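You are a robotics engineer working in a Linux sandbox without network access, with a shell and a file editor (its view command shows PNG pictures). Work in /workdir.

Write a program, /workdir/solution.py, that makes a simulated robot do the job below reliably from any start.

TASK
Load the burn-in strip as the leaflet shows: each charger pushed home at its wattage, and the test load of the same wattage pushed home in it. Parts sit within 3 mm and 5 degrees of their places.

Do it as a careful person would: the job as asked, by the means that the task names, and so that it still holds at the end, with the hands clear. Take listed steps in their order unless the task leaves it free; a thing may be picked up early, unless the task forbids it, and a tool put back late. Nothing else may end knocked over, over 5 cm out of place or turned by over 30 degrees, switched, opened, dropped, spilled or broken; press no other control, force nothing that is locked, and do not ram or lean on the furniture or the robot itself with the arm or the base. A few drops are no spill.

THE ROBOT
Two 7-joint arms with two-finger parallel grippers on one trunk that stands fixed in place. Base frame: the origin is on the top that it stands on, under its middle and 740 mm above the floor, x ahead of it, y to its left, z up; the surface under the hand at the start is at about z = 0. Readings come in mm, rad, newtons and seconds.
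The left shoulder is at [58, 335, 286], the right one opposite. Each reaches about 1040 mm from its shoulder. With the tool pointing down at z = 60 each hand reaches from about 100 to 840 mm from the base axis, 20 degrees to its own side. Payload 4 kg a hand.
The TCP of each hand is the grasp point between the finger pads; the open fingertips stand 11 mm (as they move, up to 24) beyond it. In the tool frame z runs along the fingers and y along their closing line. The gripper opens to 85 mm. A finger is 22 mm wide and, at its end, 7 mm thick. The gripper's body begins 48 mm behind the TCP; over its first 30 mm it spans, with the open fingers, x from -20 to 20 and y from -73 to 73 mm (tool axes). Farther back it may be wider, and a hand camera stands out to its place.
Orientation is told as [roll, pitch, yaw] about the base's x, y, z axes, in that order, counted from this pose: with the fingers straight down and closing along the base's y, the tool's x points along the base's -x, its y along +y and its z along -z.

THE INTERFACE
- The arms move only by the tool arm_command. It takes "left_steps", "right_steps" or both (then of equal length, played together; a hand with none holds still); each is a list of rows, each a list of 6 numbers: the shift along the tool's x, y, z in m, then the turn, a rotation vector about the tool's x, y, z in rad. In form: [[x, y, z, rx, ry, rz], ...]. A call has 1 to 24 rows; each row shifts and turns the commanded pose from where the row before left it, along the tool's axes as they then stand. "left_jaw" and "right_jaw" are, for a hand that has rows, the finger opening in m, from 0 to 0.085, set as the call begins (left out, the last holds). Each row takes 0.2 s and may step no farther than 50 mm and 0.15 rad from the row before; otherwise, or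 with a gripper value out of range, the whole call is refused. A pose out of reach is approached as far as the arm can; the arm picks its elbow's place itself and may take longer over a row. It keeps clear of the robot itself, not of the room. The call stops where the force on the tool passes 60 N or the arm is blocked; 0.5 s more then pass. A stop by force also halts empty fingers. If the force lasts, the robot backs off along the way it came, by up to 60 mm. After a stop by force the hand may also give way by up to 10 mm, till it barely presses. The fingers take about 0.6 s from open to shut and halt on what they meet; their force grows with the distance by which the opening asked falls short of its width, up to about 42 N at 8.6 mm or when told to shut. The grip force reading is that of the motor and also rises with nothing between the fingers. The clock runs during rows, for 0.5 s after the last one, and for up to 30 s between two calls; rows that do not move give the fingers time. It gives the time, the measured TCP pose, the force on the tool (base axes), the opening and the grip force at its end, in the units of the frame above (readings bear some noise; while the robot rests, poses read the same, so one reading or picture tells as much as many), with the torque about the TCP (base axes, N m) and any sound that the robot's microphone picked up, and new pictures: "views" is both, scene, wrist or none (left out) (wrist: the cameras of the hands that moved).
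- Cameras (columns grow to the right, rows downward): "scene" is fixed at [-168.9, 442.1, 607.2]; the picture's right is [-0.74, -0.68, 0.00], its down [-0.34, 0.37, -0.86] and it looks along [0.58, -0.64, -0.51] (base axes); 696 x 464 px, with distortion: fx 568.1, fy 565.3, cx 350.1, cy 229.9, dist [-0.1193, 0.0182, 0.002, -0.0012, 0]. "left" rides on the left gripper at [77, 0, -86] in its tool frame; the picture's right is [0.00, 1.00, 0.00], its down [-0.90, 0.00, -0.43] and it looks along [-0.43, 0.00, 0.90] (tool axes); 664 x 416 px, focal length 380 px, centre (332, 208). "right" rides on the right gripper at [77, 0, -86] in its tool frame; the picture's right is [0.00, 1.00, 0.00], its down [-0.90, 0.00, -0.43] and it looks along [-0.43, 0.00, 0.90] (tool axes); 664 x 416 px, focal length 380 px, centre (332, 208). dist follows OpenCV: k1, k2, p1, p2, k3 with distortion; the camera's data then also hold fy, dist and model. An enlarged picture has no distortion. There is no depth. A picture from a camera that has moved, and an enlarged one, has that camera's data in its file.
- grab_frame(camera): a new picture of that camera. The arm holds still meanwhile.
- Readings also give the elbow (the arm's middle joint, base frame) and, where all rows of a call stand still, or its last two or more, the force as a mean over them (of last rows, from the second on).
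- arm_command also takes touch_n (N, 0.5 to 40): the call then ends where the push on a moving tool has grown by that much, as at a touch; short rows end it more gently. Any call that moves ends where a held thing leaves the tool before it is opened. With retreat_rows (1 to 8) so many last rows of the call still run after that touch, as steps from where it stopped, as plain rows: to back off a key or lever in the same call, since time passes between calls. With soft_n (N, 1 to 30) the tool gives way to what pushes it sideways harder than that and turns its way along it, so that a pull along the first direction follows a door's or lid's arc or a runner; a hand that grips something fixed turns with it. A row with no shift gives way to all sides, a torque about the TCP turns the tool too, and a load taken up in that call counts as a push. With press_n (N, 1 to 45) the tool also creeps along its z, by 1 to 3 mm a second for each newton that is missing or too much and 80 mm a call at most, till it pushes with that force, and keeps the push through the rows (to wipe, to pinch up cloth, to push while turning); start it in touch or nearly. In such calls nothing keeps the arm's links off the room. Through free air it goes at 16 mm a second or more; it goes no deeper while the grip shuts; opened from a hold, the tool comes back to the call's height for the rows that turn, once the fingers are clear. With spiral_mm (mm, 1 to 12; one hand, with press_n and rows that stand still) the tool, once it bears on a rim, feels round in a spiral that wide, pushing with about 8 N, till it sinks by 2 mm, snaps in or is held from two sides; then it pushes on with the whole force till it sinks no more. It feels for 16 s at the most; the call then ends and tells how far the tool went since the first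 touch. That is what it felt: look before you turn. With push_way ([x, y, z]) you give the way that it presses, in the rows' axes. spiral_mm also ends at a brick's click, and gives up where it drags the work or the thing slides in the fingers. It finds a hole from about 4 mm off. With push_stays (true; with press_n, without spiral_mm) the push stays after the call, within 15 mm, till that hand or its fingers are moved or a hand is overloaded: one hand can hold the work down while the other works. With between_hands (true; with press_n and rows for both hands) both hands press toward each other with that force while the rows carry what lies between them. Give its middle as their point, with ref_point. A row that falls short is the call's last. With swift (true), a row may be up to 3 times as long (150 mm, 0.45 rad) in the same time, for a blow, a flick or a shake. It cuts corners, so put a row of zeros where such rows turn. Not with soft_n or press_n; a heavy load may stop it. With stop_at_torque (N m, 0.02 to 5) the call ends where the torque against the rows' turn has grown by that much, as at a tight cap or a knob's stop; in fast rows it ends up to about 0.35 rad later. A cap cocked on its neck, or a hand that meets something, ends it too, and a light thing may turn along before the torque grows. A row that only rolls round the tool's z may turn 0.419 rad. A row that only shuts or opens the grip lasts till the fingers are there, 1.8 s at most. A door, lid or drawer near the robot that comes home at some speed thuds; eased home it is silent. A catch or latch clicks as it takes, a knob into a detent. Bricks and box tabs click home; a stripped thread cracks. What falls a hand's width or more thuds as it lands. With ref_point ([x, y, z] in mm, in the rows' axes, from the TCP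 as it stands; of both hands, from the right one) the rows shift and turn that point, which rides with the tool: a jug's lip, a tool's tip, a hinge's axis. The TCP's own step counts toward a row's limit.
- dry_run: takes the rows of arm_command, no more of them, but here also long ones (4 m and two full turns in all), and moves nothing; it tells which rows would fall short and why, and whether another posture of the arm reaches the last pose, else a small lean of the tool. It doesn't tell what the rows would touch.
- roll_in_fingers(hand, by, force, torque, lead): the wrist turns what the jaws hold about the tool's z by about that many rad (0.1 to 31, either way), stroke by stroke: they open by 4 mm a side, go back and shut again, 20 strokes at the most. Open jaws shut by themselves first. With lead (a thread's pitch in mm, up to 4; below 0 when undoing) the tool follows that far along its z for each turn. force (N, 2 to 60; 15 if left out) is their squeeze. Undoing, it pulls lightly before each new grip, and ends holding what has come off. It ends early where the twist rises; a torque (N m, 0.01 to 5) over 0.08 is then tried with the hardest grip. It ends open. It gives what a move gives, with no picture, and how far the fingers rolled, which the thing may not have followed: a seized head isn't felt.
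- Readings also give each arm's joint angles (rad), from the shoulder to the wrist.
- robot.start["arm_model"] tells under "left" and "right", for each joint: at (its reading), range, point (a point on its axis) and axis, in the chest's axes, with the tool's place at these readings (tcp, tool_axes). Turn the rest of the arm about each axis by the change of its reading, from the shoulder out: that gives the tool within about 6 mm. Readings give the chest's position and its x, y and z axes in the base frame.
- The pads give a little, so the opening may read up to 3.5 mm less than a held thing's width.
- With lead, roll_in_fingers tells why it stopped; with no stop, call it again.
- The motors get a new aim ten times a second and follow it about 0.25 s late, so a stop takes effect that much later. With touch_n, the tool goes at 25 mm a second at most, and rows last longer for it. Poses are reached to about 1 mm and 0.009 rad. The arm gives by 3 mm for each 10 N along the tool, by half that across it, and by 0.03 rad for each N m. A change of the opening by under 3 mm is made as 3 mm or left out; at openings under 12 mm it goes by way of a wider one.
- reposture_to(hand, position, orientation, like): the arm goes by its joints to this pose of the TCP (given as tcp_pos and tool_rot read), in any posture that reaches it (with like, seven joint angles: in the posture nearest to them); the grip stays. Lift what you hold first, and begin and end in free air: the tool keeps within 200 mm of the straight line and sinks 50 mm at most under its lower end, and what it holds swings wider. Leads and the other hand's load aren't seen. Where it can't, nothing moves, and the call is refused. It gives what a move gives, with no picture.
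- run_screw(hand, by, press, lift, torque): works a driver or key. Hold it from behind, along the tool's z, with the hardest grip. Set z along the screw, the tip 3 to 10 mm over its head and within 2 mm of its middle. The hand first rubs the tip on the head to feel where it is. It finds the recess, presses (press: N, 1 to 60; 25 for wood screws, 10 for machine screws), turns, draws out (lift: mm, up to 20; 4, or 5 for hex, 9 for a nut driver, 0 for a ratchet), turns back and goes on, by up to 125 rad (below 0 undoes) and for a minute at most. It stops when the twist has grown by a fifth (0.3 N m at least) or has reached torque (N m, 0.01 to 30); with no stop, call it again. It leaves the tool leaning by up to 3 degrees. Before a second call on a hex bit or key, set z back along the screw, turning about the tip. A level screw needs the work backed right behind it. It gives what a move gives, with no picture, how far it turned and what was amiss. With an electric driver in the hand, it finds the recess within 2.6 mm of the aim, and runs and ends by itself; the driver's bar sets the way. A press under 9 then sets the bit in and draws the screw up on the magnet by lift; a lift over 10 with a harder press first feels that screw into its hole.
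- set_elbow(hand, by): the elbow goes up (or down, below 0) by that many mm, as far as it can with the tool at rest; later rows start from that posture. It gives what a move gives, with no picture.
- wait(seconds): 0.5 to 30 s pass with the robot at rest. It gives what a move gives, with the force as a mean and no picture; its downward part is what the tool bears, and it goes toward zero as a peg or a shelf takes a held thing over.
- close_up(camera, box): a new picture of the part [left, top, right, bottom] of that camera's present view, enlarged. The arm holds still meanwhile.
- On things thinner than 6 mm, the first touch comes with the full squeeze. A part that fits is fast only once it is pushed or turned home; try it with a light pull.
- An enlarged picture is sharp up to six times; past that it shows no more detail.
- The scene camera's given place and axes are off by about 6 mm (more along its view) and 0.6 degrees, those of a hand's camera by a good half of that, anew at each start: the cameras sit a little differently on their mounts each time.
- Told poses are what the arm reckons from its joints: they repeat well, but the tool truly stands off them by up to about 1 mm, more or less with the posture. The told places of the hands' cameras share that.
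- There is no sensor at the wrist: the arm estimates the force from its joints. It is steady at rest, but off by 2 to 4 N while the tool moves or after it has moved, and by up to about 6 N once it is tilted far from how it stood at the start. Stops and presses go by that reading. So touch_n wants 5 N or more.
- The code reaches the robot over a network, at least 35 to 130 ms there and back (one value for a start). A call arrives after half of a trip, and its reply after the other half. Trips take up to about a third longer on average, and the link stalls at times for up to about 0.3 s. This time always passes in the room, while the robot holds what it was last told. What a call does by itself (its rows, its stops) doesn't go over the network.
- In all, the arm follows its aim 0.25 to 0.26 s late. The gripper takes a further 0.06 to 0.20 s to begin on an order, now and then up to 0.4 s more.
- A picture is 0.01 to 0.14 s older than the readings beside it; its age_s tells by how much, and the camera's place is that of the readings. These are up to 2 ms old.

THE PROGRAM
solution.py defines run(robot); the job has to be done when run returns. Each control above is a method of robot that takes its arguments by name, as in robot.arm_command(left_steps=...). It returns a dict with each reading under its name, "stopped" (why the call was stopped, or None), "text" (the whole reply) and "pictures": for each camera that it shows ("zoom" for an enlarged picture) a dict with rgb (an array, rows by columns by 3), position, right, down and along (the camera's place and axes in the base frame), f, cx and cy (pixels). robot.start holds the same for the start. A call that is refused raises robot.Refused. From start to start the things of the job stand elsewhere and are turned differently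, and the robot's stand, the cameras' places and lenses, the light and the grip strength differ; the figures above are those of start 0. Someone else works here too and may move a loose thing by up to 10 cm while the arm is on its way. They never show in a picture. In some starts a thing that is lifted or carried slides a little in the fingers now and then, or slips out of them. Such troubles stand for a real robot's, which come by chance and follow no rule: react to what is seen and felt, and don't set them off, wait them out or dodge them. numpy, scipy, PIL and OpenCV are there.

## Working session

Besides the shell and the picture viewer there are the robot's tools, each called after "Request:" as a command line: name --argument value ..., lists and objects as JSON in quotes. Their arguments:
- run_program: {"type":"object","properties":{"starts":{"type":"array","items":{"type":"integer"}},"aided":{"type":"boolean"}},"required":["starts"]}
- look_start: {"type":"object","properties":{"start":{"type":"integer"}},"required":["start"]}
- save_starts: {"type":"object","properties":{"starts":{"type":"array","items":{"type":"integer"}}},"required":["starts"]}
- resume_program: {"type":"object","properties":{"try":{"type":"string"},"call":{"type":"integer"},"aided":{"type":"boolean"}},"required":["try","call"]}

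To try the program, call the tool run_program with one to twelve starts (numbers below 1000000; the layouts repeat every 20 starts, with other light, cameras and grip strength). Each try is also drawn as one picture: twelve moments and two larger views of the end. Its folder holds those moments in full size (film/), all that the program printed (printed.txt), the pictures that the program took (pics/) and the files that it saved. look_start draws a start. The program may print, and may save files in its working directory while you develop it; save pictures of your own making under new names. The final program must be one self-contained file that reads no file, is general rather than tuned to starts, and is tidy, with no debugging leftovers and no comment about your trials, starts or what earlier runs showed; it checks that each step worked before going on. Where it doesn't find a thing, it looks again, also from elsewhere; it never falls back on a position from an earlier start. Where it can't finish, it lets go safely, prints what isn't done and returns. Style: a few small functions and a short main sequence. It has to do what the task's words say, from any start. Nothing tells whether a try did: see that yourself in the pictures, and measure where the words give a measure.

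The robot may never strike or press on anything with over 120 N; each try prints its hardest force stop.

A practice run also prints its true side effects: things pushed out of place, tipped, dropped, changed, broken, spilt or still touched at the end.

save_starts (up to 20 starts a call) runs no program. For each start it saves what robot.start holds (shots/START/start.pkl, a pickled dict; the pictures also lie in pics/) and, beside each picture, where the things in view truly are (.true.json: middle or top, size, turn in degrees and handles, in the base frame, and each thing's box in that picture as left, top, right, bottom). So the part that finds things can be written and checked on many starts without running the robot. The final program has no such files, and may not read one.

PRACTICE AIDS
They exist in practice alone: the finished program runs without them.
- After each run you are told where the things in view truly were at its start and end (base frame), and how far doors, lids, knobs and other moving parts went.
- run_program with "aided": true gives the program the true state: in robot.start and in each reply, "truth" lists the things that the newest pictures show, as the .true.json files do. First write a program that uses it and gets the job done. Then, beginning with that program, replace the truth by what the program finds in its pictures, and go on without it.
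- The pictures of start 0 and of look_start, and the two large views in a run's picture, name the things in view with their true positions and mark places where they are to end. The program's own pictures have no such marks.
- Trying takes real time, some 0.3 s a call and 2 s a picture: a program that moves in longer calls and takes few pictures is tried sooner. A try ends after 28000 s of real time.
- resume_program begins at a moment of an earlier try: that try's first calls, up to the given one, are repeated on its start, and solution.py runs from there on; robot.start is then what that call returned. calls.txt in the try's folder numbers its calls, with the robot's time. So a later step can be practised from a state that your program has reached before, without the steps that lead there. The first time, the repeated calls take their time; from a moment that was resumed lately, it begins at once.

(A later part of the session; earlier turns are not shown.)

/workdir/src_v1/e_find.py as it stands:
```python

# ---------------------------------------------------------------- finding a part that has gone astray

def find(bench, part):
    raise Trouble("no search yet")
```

View /workdir/pics/a.png

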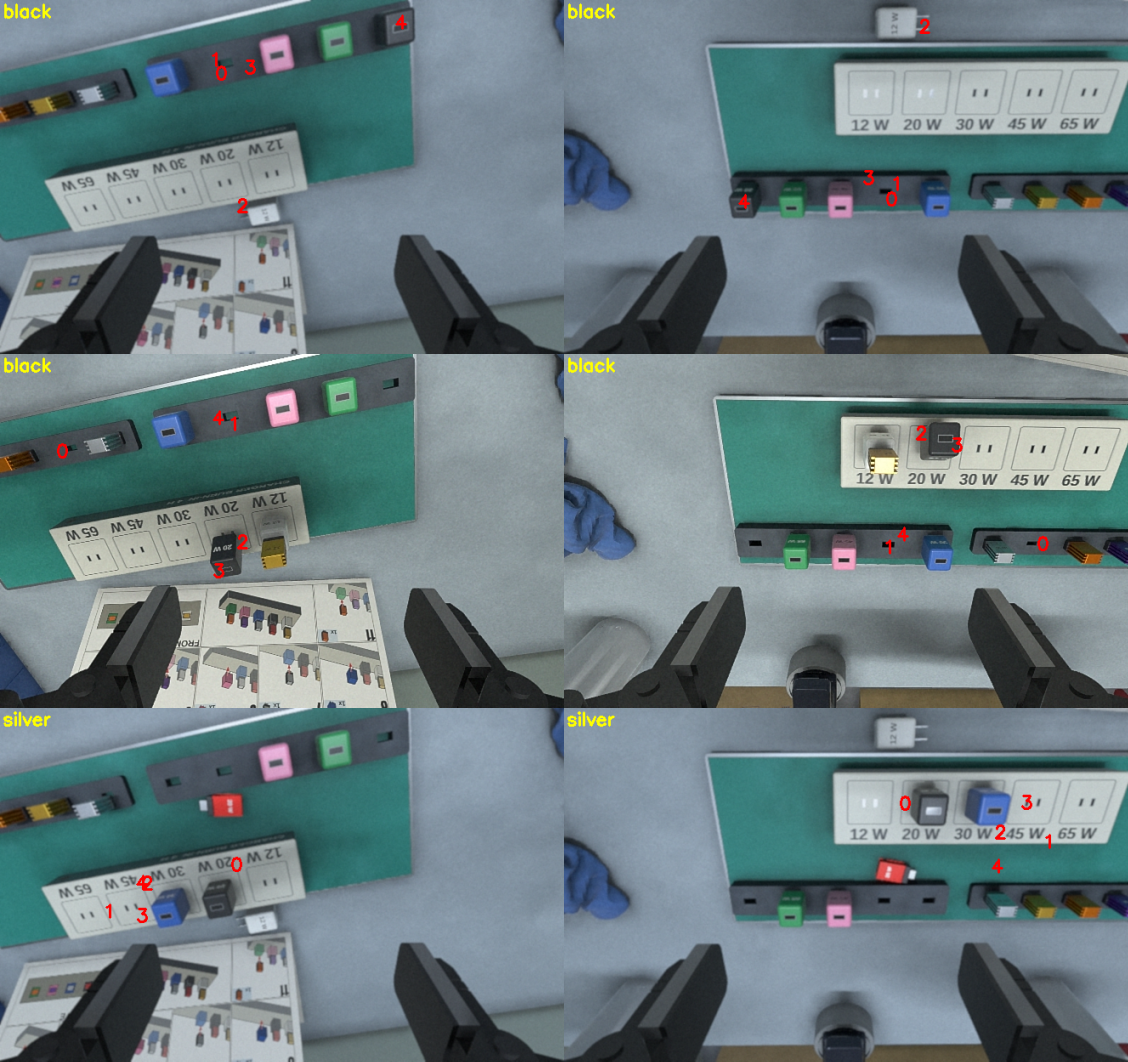

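```bash
cd /workdir && wc -l src/*.py && cat src/a_geometry.py src/b_vision.py
```

```text
  182 src/a_geometry.py
  145 src/b_vision.py
  112 src/c_hand.py
  234 src/d_cell.py
   70 src/e_find.py
  270 src/f_job.py
 1013 total
"""Load the burn-in strip: each charger into its outlet, then its test load into the charger.

The right hand does the job. Its camera finds things by matching the edges of box models.
Lengths are in mm and angles in rad. A pose is a 4 x 4 matrix, and a box is the matrix that
maps the cube from -1 to 1 onto it.
"""
from itertools import product

import cv2
import numpy as np
from numpy.linalg import inv, norm
from scipy.ndimage import gaussian_filter
from scipy.optimize import linear_sum_assignment
from scipy.spatial.transform import Rotation

UP = np.array([0.0, 0.0, 1.0])
DOWN = np.diag([-1.0, 1.0, -1.0, 1.0])


class Trouble(Exception):
    """A step did not work."""


# ---------------------------------------------------------------- geometry

def pose(position=(0, 0, 0), turn=(0, 0, 0)):
    result = np.eye(4)
    result[:3, :3] = Rotation.from_rotvec(turn).as_matrix()
    result[:3, 3] = position
    return result


def yawed(angle):
    return pose(turn=angle * UP)


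def raised(place, height):
    return pose(height * UP) @ place


def turned(place, pivot, turn):
    return pose(pivot, turn) @ pose(-np.asarray(pivot)) @ place


def levelled(place, height):
    return pose((*place[:2, 3], height), np.arctan2(place[1, 0], place[0, 0]) * UP)


def apply(place, points):
    return np.asarray(points) @ place[:3, :3].T + place[:3, 3]


def turn_of(place):
    return Rotation.from_matrix(place[:3, :3]).as_rotvec()


def unit(vectors):
    return vectors / np.maximum(norm(vectors, axis=-1, keepdims=True), 1e-9)


def spread(limit, step):
    return np.arange(-limit, limit + step / 2, step)


def grid(xs, ys, zs=(0,)):
    return np.array(list(product(xs, ys, zs)), float)


def box(low, high):
    result = np.diag([*np.subtract(high, low) / 2, 1])
    result[:3, 3] = np.add(high, low) / 2
    return result


def gap(first, second):
    """The least distance between two sets of boxes, below zero where they overlap."""
    a, b = np.broadcast_arrays(first[:, None, :3], second[None, :, :3])
    sides = np.concatenate([a[..., :3], b[..., :3]], -1)
    own = unit(sides.swapaxes(-1, -2))
    crossed = np.cross(own[:, :, :3, None], own[:, :, None, 3:]).reshape(*a.shape[:2], 9, 3)
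    axes = unit(np.concatenate([own, crossed + 1e-6], 2))
    apart = np.abs(axes @ (a - b)[..., 3:])[..., 0] - np.abs(axes @ sides).sum(-1)
    return apart.max(-1).min()


def first_hit(starts, ends, boxes):
    """How far along each line, from 0 to 1, it enters one of the boxes; infinite if never."""
    back = inv(boxes)
    turned = back[:, :3, :3].swapaxes(1, 2)
    origin = np.atleast_2d(starts) @ turned + back[:, None, :3, 3]
    way = (ends - starts) @ turned + 1e-9
    near, far = (-np.sign(way) - origin) / way, (np.sign(way) - origin) / way
    near, far = near.max(-1), far.min(-1)
    return np.where((near < far) & (near < 1) & (far > 0), near, np.inf).min(0, initial=np.inf)


# ---------------------------------------------------------------- models of the things

def edge_samples(low, high, radius=0.0, spacing=3.0, thin=False):
    """Rows of (point, direction, both faces' normals, radius, thin) along a box's edges.

    A box of no height is a rectangle printed on a top face; thin marks a dark line.
    """
    corners = np.array([np.add(low, radius), np.subtract(high, radius)])
    printed = low[2] == high[2]
    axes, rows = np.eye(3), []
    for along, i, j in product(range(3), range(2), range(2)):
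        a, b = (k for k in range(3) if k != along)
        if printed and (along == 2 or j):
            continue
        faces = [UP, UP] if printed else [axes[a] * (2 * i - 1), axes[b] * (2 * j - 1)]
        start, end = corners[:, along]
        count = round((end - start) / spacing)
        for share in (np.arange(count) + 0.5) / max(count, 1):
            point = np.empty(3)
            point[[along, a, b]] = start + share * (end - start), corners[i, a], corners[j, b]
            rows.append([*point, *axes[along], *faces[0], *faces[1], radius, thin])
    return rows


def solid(x, y, bottom, top, radius=0.0, spacing=3.0, at=(0, 0)):
    """The arguments of edge_samples for a box that is x by y in plan."""
    low, high = (at[0] - x / 2, at[1] - y / 2, bottom), (at[0] + x / 2, at[1] + y / 2, top)
    return low, high, radius, spacing


class Shape:
    """A thing as solid boxes, with points along the edges that a picture shows."""

    def __init__(self, solids, marks=(), lines=()):
        self.boxes = np.array([box(low, high) for low, high, _, _ in solids])
        self.cores = np.array([box(np.add(low, 0.3 + 0.3 * r), np.subtract(high, 0.3 + 0.3 * r))
                               for low, high, r, _ in solids])
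        self.middle = self.boxes[0, :3, 3]
        self.tip = np.array([0, 0, min(low[2] for low, _, _, _ in solids)])
        self.edges = np.array([row for item in (*solids, *marks) for row in edge_samples(*item)]
                              + [row for item in lines for row in edge_samples(*item, True)])

    def seen_from(self, eye):
        """Points, directions and thinness of the edges in sight from a point in its own frame."""
        point, along, face, other = (self.edges[:, k:k + 3] for k in (0, 3, 6, 9))
        radius, thin = self.edges[:, 12:13], self.edges[:, 13] > 0
        facing = np.array([((eye - point) * normal).sum(1) > 0 for normal in (face, other)])
        outward = unit(np.cross(along, eye - point))
        point = point + radius * outward * np.sign((outward * (face + other)).sum(1))[:, None]
        seen = np.where(radius[:, 0] > 0, facing[0] != facing[1], facing.any(0))
        seen[seen] = first_hit(eye, point[seen], self.cores) > 1
        return point[seen], along[seen], thin[seen]


# The origin of a part lies under its body, where it meets its socket; the plug points down.
HEIGHT = 42
CHARGER = Shape([solid(32, 30, 0, HEIGHT, 4.0),
                 *(solid(6.35, 1.5, -16, 0, spacing=6, at=(0, y)) for y in (-6.35, 6.35))],
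                [solid(5.7, 13.2, HEIGHT, HEIGHT), solid(7, 14.5, HEIGHT, HEIGHT)])
LOAD = Shape([solid(14.5, 24, 7.5, HEIGHT), solid(14.5, 24, 0, 7.5, 1.5), solid(4.5, 12, -9, 0)],
             [solid(2.7, 3.2, HEIGHT, HEIGHT, at=at) for at in product((-4.3, 0, 4.3), (-10.4, 10.4))])
OUTLETS = [(8, y) for y in (120, 60, 0, -60, -120)]
STRIP = Shape([solid(80, 320, -42, 0, spacing=np.inf)],
              [solid(77.6, 317.3, 0, 0, spacing=8),
               *(solid(8, 2.8, 0, 0, at=(x, y + side)) for x, y in OUTLETS for side in (-6.35, 6.35))],
              [solid(47.4, 49.4, 0, 0, spacing=8, at=outlet) for outlet in OUTLETS])
PALLET = Shape([solid(230, 620, -12, 0, spacing=np.inf),
                solid(44, 290, 0, 19, spacing=15, at=(-68, 155)),
                solid(36, 274, 0, 12, spacing=15, at=(-68, -160))],
               [solid(224, 614, 0, 0, spacing=15)])


def hand_boxes(opening):
    """The gripper, its cameras and the wrist as boxes in the tool's frame."""
    half, tip = opening / 2, 24 - 13 * (opening / 85) ** 3
    finger = np.array([box((-11, half, tip - 40), (11, half + 13, tip)),
                       box((-20, half, tip - 50), (20, half + 33, tip - 38)),
                       box((-20, half, tip - 66), (20, min(half + 45, 76), tip - 50))])
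    wide = 62 + 0.16 * opening
    return np.array([*finger, *np.diag([1, -1, 1, 1]) @ finger,
                     box((-20, -wide, -90), (20, wide, -42)),
                     box((-39, -39, -150), (39, 39, -76)),
                     box((0, -25, -128), (102, 25, -70)),
                     box((0, -48, -200), (88, 48, -148)),
                     box((-46, -46, -360), (46, 46, -150))])


# ---------------------------------------------------------------- matching models to pictures

DIRECTIONS = 8
FAINT_EDGE = 0.02   # the share by which brightness changes per pixel where an edge counts half


class View:
    """A picture with its camera's pose and the boxes that may hide things in it."""

    def __init__(self, picture, mount, hiders):
        told = np.eye(4)
        told[:3] = np.array([picture[k] for k in ("right", "down", "along", "position")]).T
        told[:3, :3] = Rotation.from_matrix(told[:3, :3]).as_matrix()
        self.camera = told @ mount
        self.focal = picture["f"]
        self.centre = np.array([picture["cx"], picture["cy"]]) - 0.5
        self.image = cv2.GaussianBlur(picture["rgb"].astype(np.float32) + 25, (0, 0), 0.8)
        self.size = np.array(self.image.shape[1::-1])
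        self.hiders = hiders

    def pixels(self, points):
        local = apply(inv(self.camera), points)
        return self.focal * local[..., :2] / np.maximum(local[..., 2:], 1) + self.centre

    def shows(self, points):
        pixels = self.pixels(points)
        inside = ((pixels > 3) & (pixels < self.size - 4)).all(1)
        return inside & (first_hit(self.camera[:3, 3], points, self.hiders) > 1)

    def colours(self, points):
        """The logarithms of the colours seen at the points."""
        column, row = np.clip(self.pixels(points).round().astype(int), 0, self.size - 1).T
        return np.log(self.image[row, column])

    def outline(self, shape, place):
        """Points on a shape's visible edges, the edges' normals in the picture, and thinness."""
        points, along, thin = shape.seen_from(apply(inv(place), self.camera[:3, 3]))
        ahead, points = apply(place, points + along), apply(place, points)
        normals = unit(self.pixels(ahead) - self.pixels(points))[:, ::-1] * [1, -1]
        return points, normals, thin

    def edge_maps(self, slack):
        """For each direction, how clear an edge lies within slack pixels of each pixel."""
        dx, dy = (cv2.Sobel(np.log(self.image), -1, *order, scale=1 / 8) for order in ((1, 0), (0, 1)))
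        xx, xy, yy = (cv2.GaussianBlur(p.sum(2), (0, 0), 1.5) for p in (dx * dx, dx * dy, dy * dy))
        width = 2 * round(slack / 2) + 1
        maps = []
        for angle in np.arange(DIRECTIONS) * 2 * np.pi / DIRECTIONS:
            across = (xx - yy) * float(np.cos(angle)) + 2 * xy * float(np.sin(angle))
            clear = np.maximum(across / (xx + yy + FAINT_EDGE ** 2), 0) ** 2
            maps.append(cv2.blur(cv2.dilate(clear, np.ones((width, width))), (width, width)))
        return np.array(maps)

    def nearest_edges(self, points, normals, thin, slack):
        """The distance in pixels along each normal to the likeliest edge, and its clearness."""
        steps = spread(int(2.5 * slack) + 4, 1)
        spots = (self.pixels(points)[:, None, None] + steps[:, None, None] * normals[:, None, None]
                 + spread(3, 1.5)[:, None] * (normals[:, ::-1] * [1, -1])[:, None, None])
        profile = cv2.remap(self.image, spots.reshape(len(points), -1, 2).astype(np.float32), None,
                            cv2.INTER_LINEAR, borderMode=cv2.BORDER_REPLICATE)
        profile = profile.reshape(*spots.shape[:3], 3).mean(2)
        slope = norm(profile[:, 3:-1] - profile[:, 1:-3], axis=2) / 2
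        dip = (profile[:, 4:] + profile[:, :-4] - 2 * profile[:, 2:-2]).mean(2) / 2
        response = np.where(thin[:, None], np.maximum(dip, 0), slope)
        before, here, after = response[:, :-2], response[:, 1:-1], response[:, 2:]
        offset = steps[3:-3] + np.clip((after - before) / (4 * here - 2 * before - 2 * after + 1e-9), -1, 1)
        faint = FAINT_EDGE * profile[:, 3:-3].mean(2)
        clear = ((here >= before) & (here > after)) * here ** 2 / (here ** 2 + faint ** 2)
        best = np.arange(len(points)), (clear * np.exp(-0.5 * (offset / slack) ** 2)).argmax(1)
        return offset[best], clear[best]


def edge_errors(shape, place, view, slack):
    """Per edge point: its miss in mm, its clearness, and how moving shape or camera mends it."""
    points, normals, thin = view.outline(shape, place)
    shown = view.shows(points)
    if not shown.any():
        return np.zeros((0, 15))
    points, normals, thin = points[shown], normals[shown], thin[shown]
    local = apply(inv(view.camera), points)
    scale = local[:, 2] / view.focal
    offset, clear = view.nearest_edges(points, normals, thin, max(1.2, slack / scale.mean()))
    across = np.c_[normals, -(normals * local[:, :2]).sum(1) / local[:, 2]]
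    way = across @ view.camera[:3, :3].T
    lever = points - apply(place, shape.middle)
    return np.c_[offset * scale, clear, scale, way, np.cross(lever, way), -across, -np.cross(local, across)]


def refine(shape, place, views, freedom, slack, axes=np.eye(3), mount_freedom=(1e-6,) * 6):
    """Draw a shape onto the edges near it; returns how well it fits (0 to 1) and its pose.

    freedom holds the likely shifts and turns along the axes. With mount_freedom the views'
    cameras are corrected too.
    """
    basis = np.diag([*freedom, *mount_freedom])
    basis[:6] = np.kron(np.eye(2), axes) @ basis[:6]
    total = np.zeros(12)
    for width in np.geomspace(slack, 0.2, 8):
        rows = np.concatenate([edge_errors(shape, place, view, width) for view in views])
        if len(rows) < 12:
            return 0.0, place
        miss, clear, scale, effect = rows[:, 0], rows[:, 1], rows[:, 2], rows[:, 3:] @ basis
        noise = np.maximum(width, 0.7 * scale)
        step = np.zeros(12)
        for _ in range(4):
            weight = clear / (noise ** 2 + (miss - effect @ step) ** 2)
            step = np.linalg.solve(effect.T * weight @ effect + np.eye(12), effect.T * weight @ miss - total)
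        total += step
        shift, turn, *mount = (basis @ step).reshape(4, 3)
        place = pose(shift) @ turned(place, apply(place, shape.middle), turn)
        for view in views:
            view.camera = view.camera @ pose(*mount)
    return np.mean(clear * np.exp(-0.5 * (miss / np.maximum(0.4, scale)) ** 2)), place


def scan(shape, guess, shifts, views, maps):
    """How well a shape's outline lies on edges at each of the shifts from a guess."""
    total, count = np.zeros(len(shifts)), 0
    for view, edges in zip(views, maps):
        points, normals, _ = view.outline(shape, pose(shifts[len(shifts) // 2]) @ guess)
        angle = np.arctan2(normals[:, 1], normals[:, 0])
        direction = np.rint(angle * DIRECTIONS / np.pi).astype(int) % DIRECTIONS
        local = apply(inv(view.camera), points).astype(np.float32)
        moves = ((shifts - shifts[len(shifts) // 2]) @ view.camera[:3, :3]).astype(np.float32)
        zoom = view.focal / np.maximum(local[:, 2] + moves[:, 2:], 1)
        column, row = (np.clip((local[:, k] + moves[:, k, None]) * zoom + float(view.centre[k] + 0.5),
                               0, view.size[k] - 1).astype(np.int32) for k in range(2))
        total += edges[direction, row, column].sum(1)
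        count += len(points)
    return total / max(count, 1)


def match(shape, guesses, views, freedom, slack, axes=np.eye(3), keep=4):
    """The best fit and pose of a shape, from guesses that are (pose, shifts slack apart)."""
    middle = apply(guesses[0][0], shape.middle) + guesses[0][1].mean(0)
    maps = [view.edge_maps(slack * view.focal / norm(middle - view.camera[:3, 3])) for view in views]
    found = []
    for guess, shifts in guesses:
        scores = scan(shape, guess, shifts, views, maps)
        found.append((scores.max(), pose(shifts[scores.argmax()]) @ guess))
    found.sort(key=lambda item: -item[0])
    return max((refine(shape, place, views, freedom, slack, axes) for _, place in found[:keep]),
               key=lambda item: item[0])
```

```bash
cd /workdir && cat src/c_hand.py src/d_cell.py
```

```text
# ---------------------------------------------------------------- moving a hand

SHOULDER = np.array([58, -335, 286])
WRIST = np.array([0, 0, -309])
MID_YAW = -2.6   # the tool's yaw at which the last joint is about in the middle of its range


def stance_of(place, yaw_near=MID_YAW):
    """A tool pose as x, y, z, lean about x and y, and yaw; paths run straight in these."""
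    lean = unit(np.cross(place[:3, 2], UP)) * np.arccos(np.clip(-place[2, 2], -1, 1))
    level = pose(turn=-lean) @ place @ DOWN
    yaw = np.arctan2(level[1, 0], level[0, 0])
    return np.r_[place[:3, 3], lean[:2], yaw_near + (yaw - yaw_near + np.pi) % (2 * np.pi) - np.pi]


def place_of(stance):
    return pose(stance[:3], (*stance[3:5], 0)) @ yawed(stance[5]) @ DOWN


def subdivide(stances, step, turn=0.14):
    result = [stances[0]]
    for start, end in zip(stances, stances[1:]):
        change = end - start
        count = int(max(norm(change[:3]) / step, norm(change[3:]) / turn) + 0.999)
        result += [start + change * (k + 1) / count for k in range(count)]
    return np.array(result)


def rows_along(stances):
    places = [place_of(stance) for stance in stances]
    steps = [inv(a) @ b for a, b in zip(places, places[1:])]
    return [np.r_[step[:3, 3] / 1000, turn_of(step)].tolist() for step in steps]


def in_reach(place):
    return 255 < norm(apply(place, WRIST) - SHOULDER) < 715


class Hand:
    """One arm with its gripper and camera. Every move starts from the measured pose."""

    def __init__(self, robot, side):
        self.robot, self.side = robot, side
        self.mount = np.eye(4)
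        self.held_width = None
        self.snapped = False
        self.read(robot.start)
        self.whole_view = View(robot.start["pictures"][side], self.mount, None)
        self.on_tool = inv(self.place) @ self.whole_view.camera

    def read(self, reply):
        own = {key[len(self.side) + 1:]: value for key, value in reply.items() if key.startswith(self.side)}
        self.place = pose(own["tcp_pos"], Rotation.from_euler("xyz", own["tool_rot"]).as_rotvec()) @ DOWN
        self.roll = own["joint angles"][6]
        self.stance = stance_of(self.place, MID_YAW + self.roll)
        self.opening, self.push = own["opening"], own["ft_force"][2]
        self.snapped |= "snap" in reply["text"]

    @property
    def camera(self):
        return self.place @ self.on_tool @ self.mount

    def command(self, rows, jaw=None, **options):
        """Play rows; returns whether they ended at a touch."""
        if jaw is not None:
            options[self.side + "_jaw"] = jaw / 1000
        reply = self.robot.arm_command(**{self.side + "_steps": rows}, **options)
        self.read(reply)
        stopped = reply["stopped"] or ""
        if self.held_width and (self.opening < self.held_width - 5 or "left the tool" in stopped):
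            self.held_width = None
            raise Trouble("it slipped out of the fingers")
        if stopped and "touch_n" not in options:
            raise Trouble(stopped)
        return bool(stopped)

    def follow(self, stances, step=30, **options):
        rows = rows_along(subdivide([self.stance, *stances], step)) + [[0.0] * 6]
        return any(self.command(rows[k:k + 24], **options) for k in range(0, len(rows), 24))

    def move(self, place, step=30, **options):
        """Go straight to a pose nearby; returns whether a touch ended the move."""
        return self.follow([stance_of(place, self.stance[5])], step, **options)

    def rise(self, height, step=15, **options):
        return self.move(raised(self.place, height), step, **options)

    def set_jaw(self, opening):
        self.held_width = None
        self.command([[0.0] * 6] * 2, jaw=opening)

    def can_visit(self, places):
        if not all(in_reach(place) for place in places):
            return False
        rows = rows_along(subdivide([self.stance, *map(stance_of, places)], 1000, 1.5))
        return "fall short" not in self.robot.dry_run(**{self.side + "_steps": rows[:24]})["text"]

    def look(self, things=(), target=None, span=80):
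        """A picture in which the things may hide others; round a target, one span mm high."""
        if target is None:
            picture = self.robot.grab_frame(camera=self.side)["pictures"][self.side]
        else:
            whole = self.whole_view
            seen = apply(inv(self.camera), target)
            half = whole.size / 2 * min(1, span * whole.focal / seen[2] / whole.size[1])
            centre = np.clip(whole.pixels(apply(whole.camera, seen)), half, whole.size - half)
            corners = np.r_[centre - half, centre + half].tolist()
            picture = self.robot.close_up(camera=self.side, box=corners)["pictures"]["zoom"]
        fingers = self.place @ hand_boxes(self.opening - 2)[:6]
        return View(picture, self.mount, np.concatenate([fingers, *(place @ shape.cores for shape, place in things)]))


# ---------------------------------------------------------------- what stands on the bench

# The leaflet's steps, from the 12 W outlet to the 65 W one: the charger's and the load's colours.
LEAFLET = [
    (12, "white", (235, 235, 235), "gold", (215, 185, 75)),
    (20, "black", (60, 62, 66), "red", (180, 55, 50)),
    (30, "blue", (85, 125, 215), "silver", (205, 212, 220)),
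    (45, "pink", (240, 150, 190), "purple", (125, 75, 180)),
    (65, "green", (70, 175, 105), "orange", (230, 135, 35)),
]
POCKETS = {CHARGER: [(-68, 35 + 60 * k, 19) for k in range(5)],
           LOAD: [(-68, -48 - 56 * k, 12) for k in range(5)]}
LANE = -15   # x on the pallet of the free lane between the racks and the strip
SURROUNDINGS = np.array([box((-700, -1200, -60), (700, 1200, -12)),
                         box((165, -1200, -12), (700, -330, 130)),
                         box((-200, 470, -12), (700, 1200, 150))])
EASEL = pose((135, 0, -12), (0, 0.47, 0)) @ box((0, -330, 0), (150, 330, 300))[None]
CLEARANCE = 25
MARGIN = 12

PALLET_TOP, STRIP_TOP = 12, 54
RESTING = (5, 5, 0.1, 0.001, 0.001, 0.05)
LOOSE = (5, 5, 5, 0.15, 0.15, 0.15)


class Part:
    def __init__(self, name, colour, shape, socket, host=None):
        self.name, self.colour, self.shape, self.host = name, colour, shape, host
        self.socket = socket      # its pose in the strip's frame once it is home
        self.plug = -shape.tip[2]
        self.place = self.pocket = np.eye(4)
        self.shade = None         # its colour in this light
        self.lost = True
        self.pushed = False

    @property
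    def middle(self):
        return apply(self.place, self.shape.middle)


class Bench:
    """What the robot knows of the bench, and the hand that works on it."""

    def __init__(self, hand):
        self.hand = hand
        self.pallet = self.strip = None
        self.overviews = []
        self.parts = []
        for (watts, charger, tint, load, shade), outlet in zip(LEAFLET, OUTLETS):
            host = Part(f"{watts} W {charger} charger", tint, CHARGER, pose((*outlet, 0)))
            self.parts += [host, Part(f"{watts} W {load} test load", shade, LOAD, pose((*outlet, HEIGHT)), host)]

    def things(self, without=None, fixtures=True):
        """The shapes and poses of what is known to stand on the bench."""
        found = [(part.shape, part.place) for part in self.parts if part is not without and not part.lost]
        return found + fixtures * [(PALLET, self.pallet), (STRIP, self.strip)]

    def obstacles(self, without=None):
        return np.concatenate([self.pallet @ SURROUNDINGS, self.pallet @ EASEL,
                               *(place @ shape.boxes for shape, place in self.things(without))])

    def offset(self, part):
        """How far a part is from home: sideways, upward, and its worst angle in degrees."""
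        relative = inv(self.strip @ part.socket) @ part.place
        angle = min(norm(turn_of(yawed(flip) @ relative)) for flip in (0, np.pi))
        return norm(relative[:2, 3]), relative[2, 3], np.degrees(angle)

    def is_entered(self, part):
        aside, above, angle = self.offset(part)
        return aside < 15 and above < part.plug - 3 and angle < 15

    def is_home(self, part):
        _, above, angle = self.offset(part)
        return part.pushed and not part.lost and self.is_entered(part) and above < 2.5 and angle < 5

    def move_strip(self, place, carried=None):
        """Note the strip's pose; the parts in it go with it."""
        for part in self.parts:
            if part is not carried and self.is_entered(part):
                part.place = place @ inv(self.strip) @ part.place
        self.strip = place


def travel(bench, goal, part=None, held=None):
    """Take the hand to a pose, no higher than it takes to pass over things.

    held is the pose in the tool's frame of a part in the fingers, which goes by the lane.
    """
    hand, obstacles = bench.hand, bench.obstacles(part)
    moving = hand_boxes(hand.opening)
    start, end = hand.stance.copy(), stance_of(goal)
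    corners = [start[:3], end[:3]]
    if part is not None:
        moving = np.concatenate([moving, held @ part.shape.boxes])
        corners[1:1] = [apply(bench.pallet, (LANE, apply(inv(bench.pallet), c)[1], 0)) for c in corners]
    along = np.r_[0, np.cumsum(norm(np.diff(np.array(corners)[:, :2], axis=0), axis=1) + 1e-6)]
    floor = min(start[2], end[2])
    path = subdivide([np.r_[corner[:2], floor, (start + (end - start) * share)[3:]]
                      for corner, share in zip(corners, along / along[-1])], 30)
    sag = 0 if part is None else CLEARANCE - MARGIN
    for stance in path:
        while stance[2] < 400 and not (
                gap(raised(place_of(stance), -sag) @ moving, obstacles) > MARGIN - 1
                and norm(apply(place_of(stance), WRIST) - SHOULDER) > 250):
            stance[2] += 6
    heights = np.r_[start[2] if part is None else floor, path[:, 2], end[2] if part is None else floor]
    path[:, 2] = np.max([heights[:-2], heights[1:-1], heights[2:]], axis=0)
    hand.follow([*path, end])
    if norm(hand.place[:3, 3] - goal[:3, 3]) > 2 or norm(turn_of(inv(goal) @ hand.place)) > 0.01:
        hand.follow([end])
    if norm(hand.place[:3, 3] - goal[:3, 3]) > 5 or norm(turn_of(inv(goal) @ hand.place)) > 0.05:
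        raise Trouble("the arm did not reach its pose")


def tool_above(frame, position, yaw):
    return frame @ pose(position) @ yawed(yaw) @ DOWN


def park(hand):
    """Take the idle hand up and to its own side, unwinding its wrist."""
    hand.follow([np.r_[330, 400, 380, 0, 0, hand.stance[5] + np.sign(hand.roll)]], 45)


def first_sight(hand):
    """The strip's rough pose, from high over the bench."""
    guesses = [(pose((370, -150, STRIP_TOP), angle * UP), grid(spread(140, 4), spread(240, 4)))
               for angle in spread(0.36, 0.03)]
    for x, y in ((300, -150), (260, -280), (260, -20), (400, -150)):
        hand.follow([np.array([x, y, 330, 0, 0, -0.2])], 45)
        score, place = match(STRIP, guesses, [hand.look()], RESTING, 4)
        if score > 0.5:
            return place
    raise Trouble("the strip is not to be seen")


def overview_poses(bench):
    return [tool_above(bench.pallet, (x, y, 320), yaw)
            for x, y, yaw in ((-20, 150, -0.2), (-20, -150, -0.2), (60, -150, -np.pi), (60, 150, -np.pi))]


def take_views(bench, places, carried=None, held=None):
    views = []
    for place in places:
        travel(bench, place, carried, held)
        views.append(bench.hand.look(bench.things(carried, fixtures=False)))
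    return views


def calibrate(bench, views):
    """Work out how the camera sits on the hand, so that the strip is at one place in all views."""
    guess = [(levelled(bench.strip, STRIP_TOP), grid(spread(18, 1.5), spread(18, 1.5), spread(9, 3)))]
    seen = [match(STRIP, guess, [view], (5, 5, 5, 0.003, 0.003, 0.05), 1.5)[1][:3, 3] for view in views]
    effects = np.concatenate([np.c_[np.eye(3, 2), -view.camera[:3, :3]] for view in views])
    x, y, *shift = np.linalg.lstsq(effects, (seen - STRIP_TOP * UP).ravel(), rcond=None)[0]
    before = views[0].camera
    for view in views:
        view.camera = view.camera @ pose(shift)
    strip = levelled(bench.strip, STRIP_TOP)
    strip[:2, 3] = x, y
    score, bench.strip = refine(STRIP, strip, views, RESTING, 3, mount_freedom=(4, 4, 4, 0.01, 0.01, 0.01))
    bench.hand.mount = bench.hand.mount @ inv(before) @ views[0].camera
    return score


def survey(bench):
    """Find the strip and the pallet, and calibrate the camera on them."""
    bench.strip = first_sight(bench.hand)
    bench.pallet = levelled(bench.strip @ pose((-58, 0, 0)), PALLET_TOP)
    bench.overviews = take_views(bench, overview_poses(bench))
    near = take_views(bench, [tool_above(bench.strip, (0, 0, 110), yaw) for yaw in (-np.pi, -np.pi / 2, 0)])
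    score = calibrate(bench, bench.overviews + near)
    guesses = [(bench.pallet @ yawed(angle), grid(spread(120, 5), spread(120, 5))) for angle in spread(0.36, 0.02)]
    other_score, pallet = match(PALLET, guesses, bench.overviews, RESTING, 5)
    bench.pallet = levelled(pallet, PALLET_TOP)
    if min(score, other_score) < 0.4:
        raise Trouble("the pictures of the strip and the pallet do not agree")


def colour_at(views, points):
    samples = np.concatenate([view.colours(points)[view.shows(points)] for view in views])
    if not len(samples):
        raise Trouble("a rack is out of sight")
    return np.median(samples, 0)


def colour_distance(first, second):
    """How unlike two logarithmic colours are; light and shade count less than hue."""
    difference = first - second
    return norm(difference - 0.6 * difference.mean(-1, keepdims=True), axis=-1)


def identify(bench):
    """Tell by colour which part stands in which pocket of its rack."""
    white = colour_at(bench.overviews, apply(bench.strip, grid([-7, 23], spread(120, 60))))
    for shape, pockets in POCKETS.items():
        top = grid([-9, 9] if shape is CHARGER else [-4, 4], [-5, 0, 5], [HEIGHT])
        places = [bench.pallet @ pose(pocket) for pocket in pockets]
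        parts = [part for part in bench.parts if part.shape is shape]
        seen = np.array([colour_at(bench.overviews, apply(place, top)) for place in places])
        known = white + np.log([np.add(part.colour, 25) / 245 for part in parts])
        _, chosen = linear_sum_assignment(colour_distance(known[:, None], seen) ** 2)
        for part, index in zip(parts, chosen):
            part.place = part.pocket = places[index]
            part.shade, part.lost = seen[index], False


def track_strip(bench, carried=None):
    """Measure the strip from where the hand is; returns whether it is still about there."""
    view = bench.hand.look(bench.things(fixtures=False))
    score, place = refine(STRIP, levelled(bench.strip, STRIP_TOP), [view], (2, 2, 1, 0.001, 0.001, 0.01), 1.8)
    if score > 0.5:
        bench.move_strip(place, carried)
    return bool(score > 0.5)


def locate_strip(bench, views, carried=None):
    """Search overviews for the strip, which may have been moved."""
    shifts = grid(spread(120, 4), spread(120, 4))
    guesses = [(levelled(bench.strip, STRIP_TOP) @ yawed(angle), shifts) for angle in spread(0.6, 0.03)]
    score, place = match(STRIP, guesses, views, RESTING, 4, keep=8)
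    if score > 0.35:
        bench.move_strip(place, carried)


def sight(bench, part, heights=(0,), lift=0.3):
    """Measure a part anew that should be about where it was; raises if it is not there."""
    view = bench.hand.look(bench.things(part), part.middle)
    shifts = grid(spread(6, 1), spread(6, 1), heights)
    guesses = [(turned(part.place, part.middle, angle * UP), shifts) for angle in spread(0.12, 0.06)]
    score, place = match(part.shape, guesses, [view], (2, 2, lift, 0.01, 0.01, 0.1), 1)
    if score < 0.55:
        raise Trouble("it is not where it was")
    part.place = place
```

```bash
cd /workdir && cat src/e_find.py src/f_job.py
```

```text
# ---------------------------------------------------------------- finding a part that has gone astray

ATTITUDES = [yawed(yaw) @ pose(turn=(tilt, 0, 0)) @ yawed(roll)
             for tilt in np.radians(np.arange(0, 181, 22.5))
             for yaw in np.radians(np.arange(0, 360, 20 if 0 < tilt < np.pi else 360))
             for roll in np.radians(np.arange(0, 180, 30 if 0 < tilt < np.pi else 15))]


def likeness(part, view, points):
    return np.exp(-(colour_distance(view.colours(points), part.shade) / 0.3) ** 2)


def suspects(bench, part, views):
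    """The spots, likeliest first, where the part's colour has turned up since the survey."""
    xs, ys, zs = spread(280, 5), spread(480, 5), np.arange(0, 120, 12)
    points = apply(bench.pallet, grid(xs, ys, zs))
    in_pocket = norm(points - apply(part.pocket, part.shape.middle), axis=1) < 22
    evidence = np.zeros(len(points))
    for before, now in zip(bench.overviews, views):
        change = norm(now.colours(points) - before.colours(points), axis=1)
        new = np.minimum(change / 0.3 + in_pocket, 1) ** 2 * likeness(part, now, points)
        some = new > 0.1
        beyond = 2 * points[some] - now.camera[:3, 3]
        evidence[some] += new[some] * now.shows(beyond) * before.shows(beyond)
    evidence = gaussian_filter(evidence.reshape(len(xs), len(ys), -1), (1.5, 1.5, 0.6)).ravel()
    for _ in range(5):
        spot = points[evidence.argmax()]
        evidence[norm((points - spot) * [1, 1, 0.5], axis=1) < 35] = 0
        yield spot


def views_round(bench, part, spot):
    above = np.clip(spot, (250, -700, 165), (bench.pallet[0, 3] + 110, 250, 165))
    views = []
    for yaw in (-np.pi, -np.pi / 2, 0):
        travel(bench, pose(above, yaw * UP) @ DOWN)
        views.append(bench.hand.look(bench.things(part), spot, 130))
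    return views


def examine(bench, part, spot, views):
    """The best fit and pose of the part near a spot, however it stands, lies or leans."""
    shape = part.shape
    axis = spread(30, 3)
    points = spot + grid(axis, axis, axis)
    hull = sum(likeness(part, view, points) * view.shows(points) for view in views)
    centres = points[np.argsort(-gaussian_filter(hull.reshape(3 * [len(axis)]), 1.5).ravel())[:700]]
    guesses = [(attitude @ pose(-shape.middle), centres) for attitude in ATTITUDES]
    _, place = match(shape, guesses, views, LOOSE, 4, keep=25)
    middle = pose(HEIGHT / 2 * UP)
    twins = [place @ middle @ pose(turn=(flip, 0, 0)) @ yawed(roll) @ inv(middle)
             for flip, roll in product((0, np.pi), (0, np.pi / 2))]
    score, place = match(shape, [(twin, grid(*3 * [spread(6, 1.5)])) for twin in twins], views, LOOSE, 1.5)
    fixed = np.concatenate([where @ other.cores for other, where in bench.things(part)])
    return score * (gap(place @ shape.cores[:1], fixed) > -3), place


def find(bench, part):
    """Look over the bench for the part, and closely at each spot where it may be."""
    bench.hand.set_jaw(85)
    views = take_views(bench, overview_poses(bench))
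    locate_strip(bench, views)
    for spot in suspects(bench, part, views):
        score, place = examine(bench, part, spot, views_round(bench, part, spot))
        if score > 0.6:
            part.place, part.lost = place, False
            return
    raise Trouble("it is not to be found")

# ---------------------------------------------------------------- choosing a grip

LEANS = np.radians([0, 10, -10, 20, -20, 32, -32, 45, -45, 65, -65])
STANDOFF = 45
FINGERTIPS = np.array([0, 0, 24])
REGRIP_SPOTS = [((40, -240), 1), ((40, 240), -1)]   # on the pallet: where, and which way the plug points


class Grip:
    """A way to hold a part: the tool's pose in the part's frame, and the jaw's widths."""

    def __init__(self, tool, width, room, cover, cost):
        self.tool, self.width, self.cover, self.cost = tool, width, cover, cost
        self.open = width + 2 * room


def grips(bench, part):
    """The ways in which the open fingers fit round a part as it stands or lies."""
    shape = part.shape
    obstacles = np.concatenate([bench.obstacles(part), part.place @ shape.cores])
    body = apply(shape.boxes[0], grid(*[spread(0.9, 0.2)] * 3))
    widths = [2 * shape.boxes[0, 0, 0], 2 * shape.boxes[0, 1, 1], HEIGHT + part.plug]
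    for axis, sign, lean, room in product(range(3), (1, -1), LEANS, (8, 3)):
        closing = sign * part.place[:3, axis]
        if abs(closing[2]) > 0.75:
            continue
        upward = unit(UP - closing[2] * closing)
        tool = np.eye(4)
        tool[:3] = np.array([np.cross(upward, closing), closing, -upward,
                             apply(part.place, (0, 0, 30 if axis < 2 else HEIGHT - widths[2] / 2))]).T
        tool = tool @ pose(turn=(0, lean, 0)) @ pose((0, 0, -8))
        for lift in range(0, 26):
            lifted = pose(lift * upward) @ tool
            if min(gap(lifted @ hand_boxes(widths[axis] + 2 * room), obstacles),
                   gap(lifted @ hand_boxes(widths[axis])[[0, 3]], obstacles[:-len(shape.cores)])) > 1.8:
                x, _, z = apply(inv(lifted) @ part.place, body).T
                cover = np.mean((np.abs(x) < 11) & (z < 22) & (z > -14))
                cost = abs(lean) - 2 * cover + (room < 8) + (widths[axis] != max(widths[:2])) * (0.6 + axis / 4)
                if cover > 0.15:
                    yield Grip(inv(part.place) @ lifted, widths[axis], room, cover, cost)
                break


def destinations(bench, part):
    """(cost, pose) of the part in its socket, either way round, or laid down to be gripped anew."""
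    socket = bench.strip @ part.socket
    for flip in (0, np.pi):
        yield flip / 4, socket @ yawed(flip)
    for order, ((x, y), way) in enumerate(REGRIP_SPOTS):
        for quarter in range(4):
            lying = pose(turn=(way * np.pi / 2, 0, 0)) @ yawed(quarter * np.pi / 2) @ pose(-part.shape.middle)
            height = part.shape.boxes[0, 1 - quarter % 2, 1 - quarter % 2]
            yield 10 + order, bench.pallet @ pose((x, y, height)) @ lying


def plan(bench, part):
    """The handiest grip with which the arm can take the part to a destination."""
    options = []
    for grip, (cost, goal) in product(list(grips(bench, part)), list(destinations(bench, part))):
        pick, put = part.place @ grip.tool, goal @ grip.tool
        lean = np.arccos(np.clip(-put[2, 2], -1, 1))
        if lean < 1.2 and in_reach(pick) and in_reach(put):
            twist = abs(stance_of(pick)[5] + 0.7) + abs(stance_of(put)[5] + 0.7)
            options.append((grip.cost + cost + 2 * lean + 0.05 * twist, grip, goal, pick, put))
    for _, grip, goal, pick, put in sorted(options, key=lambda option: option[0]):
        if (gap(put @ hand_boxes(grip.open), bench.obstacles(part)) > 1
                and gap(put @ hand_boxes(grip.open)[6:], bench.obstacles(part)) > 6
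                and bench.hand.can_visit([raised(pick, STANDOFF), pick, raised(put, STANDOFF), put])):
            return grip, goal
    raise Trouble("the fingers have no room to take it")


# ---------------------------------------------------------------- handling a part

AIMS = [(0, 0), (0, 0), (0.9, 0), (-0.9, 0), (0, 0.9), (0, -0.9)]
FIRM, HARD = 30, 48   # N: the push on a part that has snapped in, and the most on one that has not


def pick(bench, part, grip):
    """Look at the part from just above, grip it and lift it."""
    hand = bench.hand
    hand.set_jaw(grip.open)
    travel(bench, raised(part.place @ grip.tool, STANDOFF))
    sight(bench, part)
    tool = part.place @ grip.tool
    hand.move(raised(tool, STANDOFF - 5))
    if hand.move(tool, 5, touch_n=10) and norm(hand.place[:3, 3] - tool[:3, 3]) > 3:
        raise Trouble("the fingers met something on the way down")
    hand.set_jaw(0)
    if not -3.5 < hand.opening - grip.width < 2.5:
        hand.set_jaw(grip.open)
        raise Trouble("the fingers did not close on it")
    hand.held_width = hand.opening
    if hand.rise(part.plug + CLEARANCE, 10, touch_n=10):
        hand.move(tool, 5, touch_n=10)
        hand.set_jaw(grip.open)
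        raise Trouble("it does not come up")


def pose_in_hand(bench, part, held):
    """Measure where the part sits in the fingers, in which it may have slid and turned."""
    hand = bench.hand
    part.place, axes = hand.place @ held, hand.place[:3, :3]
    view = hand.look([], part.middle, 62)
    shifts = grid(spread(10, 1), [0], spread(16, 1)) @ axes.T - 8 * UP
    guesses = [(turned(part.place, part.middle, axes[:, 1] * angle), shifts) for angle in spread(0.35, 0.05)]
    score, part.place = match(part.shape, guesses, [view], (4, 0.5, 4, 0.004, 0.1, 0.01), 1, axes)
    if score < 0.55:
        raise Trouble("it is not to be seen in the fingers")
    return inv(hand.place) @ part.place


def measure_socket(bench, part, seat):
    """The pose of the part's home; seat is where that should be in the strip's frame."""
    track_strip(bench, part)
    home = bench.strip @ seat
    if part.host:
        part.host.place = bench.strip @ part.host.socket
        sight(bench, part.host)
        home[:3, 3] = apply(part.host.place, HEIGHT * UP)
    return home


def touch_beside(bench, part, held, seat):
    """Rest the plug's tip just behind its socket; returns the part's pose in the tool, and its home.

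    With both on one face, the picture tells exactly how far the tip is from the socket.
    """
    hand = bench.hand
    home = bench.strip @ seat
    away = unit((home - hand.camera)[:3, 3] * [1, 1, 0])
    tool = pose(8 * away + part.plug * UP) @ home @ inv(held)
    hand.move(raised(tool, 7), 5, touch_n=8)
    if not hand.move(raised(tool, -8), 1.5, touch_n=6):
        raise Trouble("its plug did not meet the socket's face")
    pose_in_hand(bench, part, held)
    home = measure_socket(bench, part, seat)
    tip = apply(part.place, part.shape.tip)
    ray = tip - hand.camera[:3, 3]
    return inv(hand.place) @ pose(ray * (home[2, 3] - tip[2]) / ray[2]) @ part.place, home


def lower_in(hand, tip, mouth):
    """Steer a point of the tool down into a mouth; returns whether it went in."""
    limit = hand.push + 12
    for _ in range(15):
        error = mouth - apply(hand.place, tip)
        if error[2] > 2.5 or hand.push > limit:
            break
        steering = 0.7 * error[:2] * (error[2] < -0.5)
        hand.move(pose((*steering, -1.7)) @ hand.place, touch_n=40)
    return error[2] > 1.2


def enter(bench, part, held, seat):
    """Get the plug's tip into its socket; returns the part's pose in the tool, and its home."""
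    hand = bench.hand
    for _ in range(3):
        travel(bench, raised(bench.strip @ seat @ inv(held), part.plug + CLEARANCE), part, held)
        held = pose_in_hand(bench, part, held)
        for aim in AIMS * track_strip(bench, part):
            held, home = touch_beside(bench, part, held, seat)
            hand.snapped = False
            hand.rise(4)
            hand.move(raised(home @ inv(held), part.plug + 6), 5, touch_n=8)
            if lower_in(hand, apply(held, part.shape.tip), apply(home, (*aim, 0))):
                return held, home
            hand.rise(8)
        locate_strip(bench, take_views(bench, overview_poses(bench)[:2], part, held), part)
    raise Trouble("its plug did not go into the socket")


def push(hand, point, bottom, most_force):
    """Push down in steps, at most until a point of the tool is that low, then take the load off.

    Returns whether that was enough to drive a part home.
    """
    for _ in range(25):
        if hand.push > min(most_force, FIRM if hand.snapped else HARD) or apply(hand.place, point)[2] < bottom:
            break
        hand.rise(-2, touch_n=40)
    enough = hand.push > (FIRM - 5 if hand.snapped else HARD)
    hand.rise(0.27 * max(hand.push, 0), touch_n=40)
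    return enough


def release(bench, part, opening):
    """Let go, lift the hand clear and look how the part stands."""
    bench.hand.set_jaw(opening)
    bench.hand.rise(STANDOFF)
    track_strip(bench)
    sight(bench, part, spread(10, 2) + 6, lift=5)


def move_part(bench, part):
    """Plug the part in or, if no grip allows that, lay it where one does."""
    hand = bench.hand
    grip, goal = plan(bench, part)
    seat, held = inv(bench.strip) @ goal, inv(grip.tool)
    pick(bench, part, grip)
    if goal[2, 2] > 0.9:
        held, goal = enter(bench, part, held, seat)
        part.pushed = push(hand, held[:3, 3], goal[2, 3] - 2, HARD if grip.cover > 0.45 else 15)
    else:
        travel(bench, raised(goal @ inv(held), CLEARANCE), part, held)
        hand.rise(-CLEARANCE, 4, touch_n=6)
    part.place = goal
    release(bench, part, grip.open)


def press_home(bench, part):
    """Press an entered part the rest of the way with the closed fingertips."""
    hand = bench.hand
    top = bench.strip @ part.socket @ pose(HEIGHT * UP)
    above = bench.offset(part)[1]
    for tool in (tool_above(top, FINGERTIPS, yaw) for yaw in (-np.pi / 2, 0, -np.pi)):
        if gap(tool @ hand_boxes(0)[[1, 2, 4, 5, 6, 7, 8]], bench.obstacles()) > 5 and hand.can_visit([tool]):
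            break
    hand.set_jaw(0)
    travel(bench, raised(tool, above + 15))
    hand.move(tool, 3, touch_n=7)
    part.pushed = push(hand, FINGERTIPS, top[2, 3] - 4, HARD)
    hand.rise(10)
    release(bench, part, 50)


def let_go(bench):
    """Set down whatever the fingers hold, on the lane, and lift the hand clear."""
    hand = bench.hand
    if hand.held_width:
        hand.held_width = None
        if not hand.rise(40, touch_n=10):
            spot = apply(inv(bench.pallet), hand.place[:3, 3])
            hand.move(pose(apply(bench.pallet, (LANE, *spot[1:])) - hand.place[:3, 3]) @ hand.place, touch_n=10)
            hand.rise(20 - spot[2], 5, touch_n=6)
        hand.set_jaw(min(hand.opening + 12, 85))
    hand.rise(max(190 - hand.place[2, 3], 0), touch_n=30)


def fit(bench, part):
    """Get a part home from wherever it is; returns whether it is."""
    for _ in range(12):
        try:
            if part.lost:
                find(bench, part)
            elif bench.is_home(part):
                return True
            elif bench.is_entered(part):
                press_home(bench, part)
            else:
                move_part(bench, part)
        except Trouble as trouble:
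            print(f"{part.name}: {trouble}")
            part.lost, part.pushed = True, False
            let_go(bench)
    return bench.is_home(part)


def run(robot):
    park(Hand(robot, "left"))
    bench = Bench(Hand(robot, "right"))
    survey(bench)
    identify(bench)
    for charger, load in zip(bench.parts[::2], bench.parts[1::2]):
        if fit(bench, charger):
            fit(bench, load)
    travel(bench, overview_poses(bench)[0])
    missing = [part.name for part in bench.parts if not bench.is_home(part)]
    print("Not done: " + ", ".join(missing) if missing else "All chargers and test loads are home.")
```

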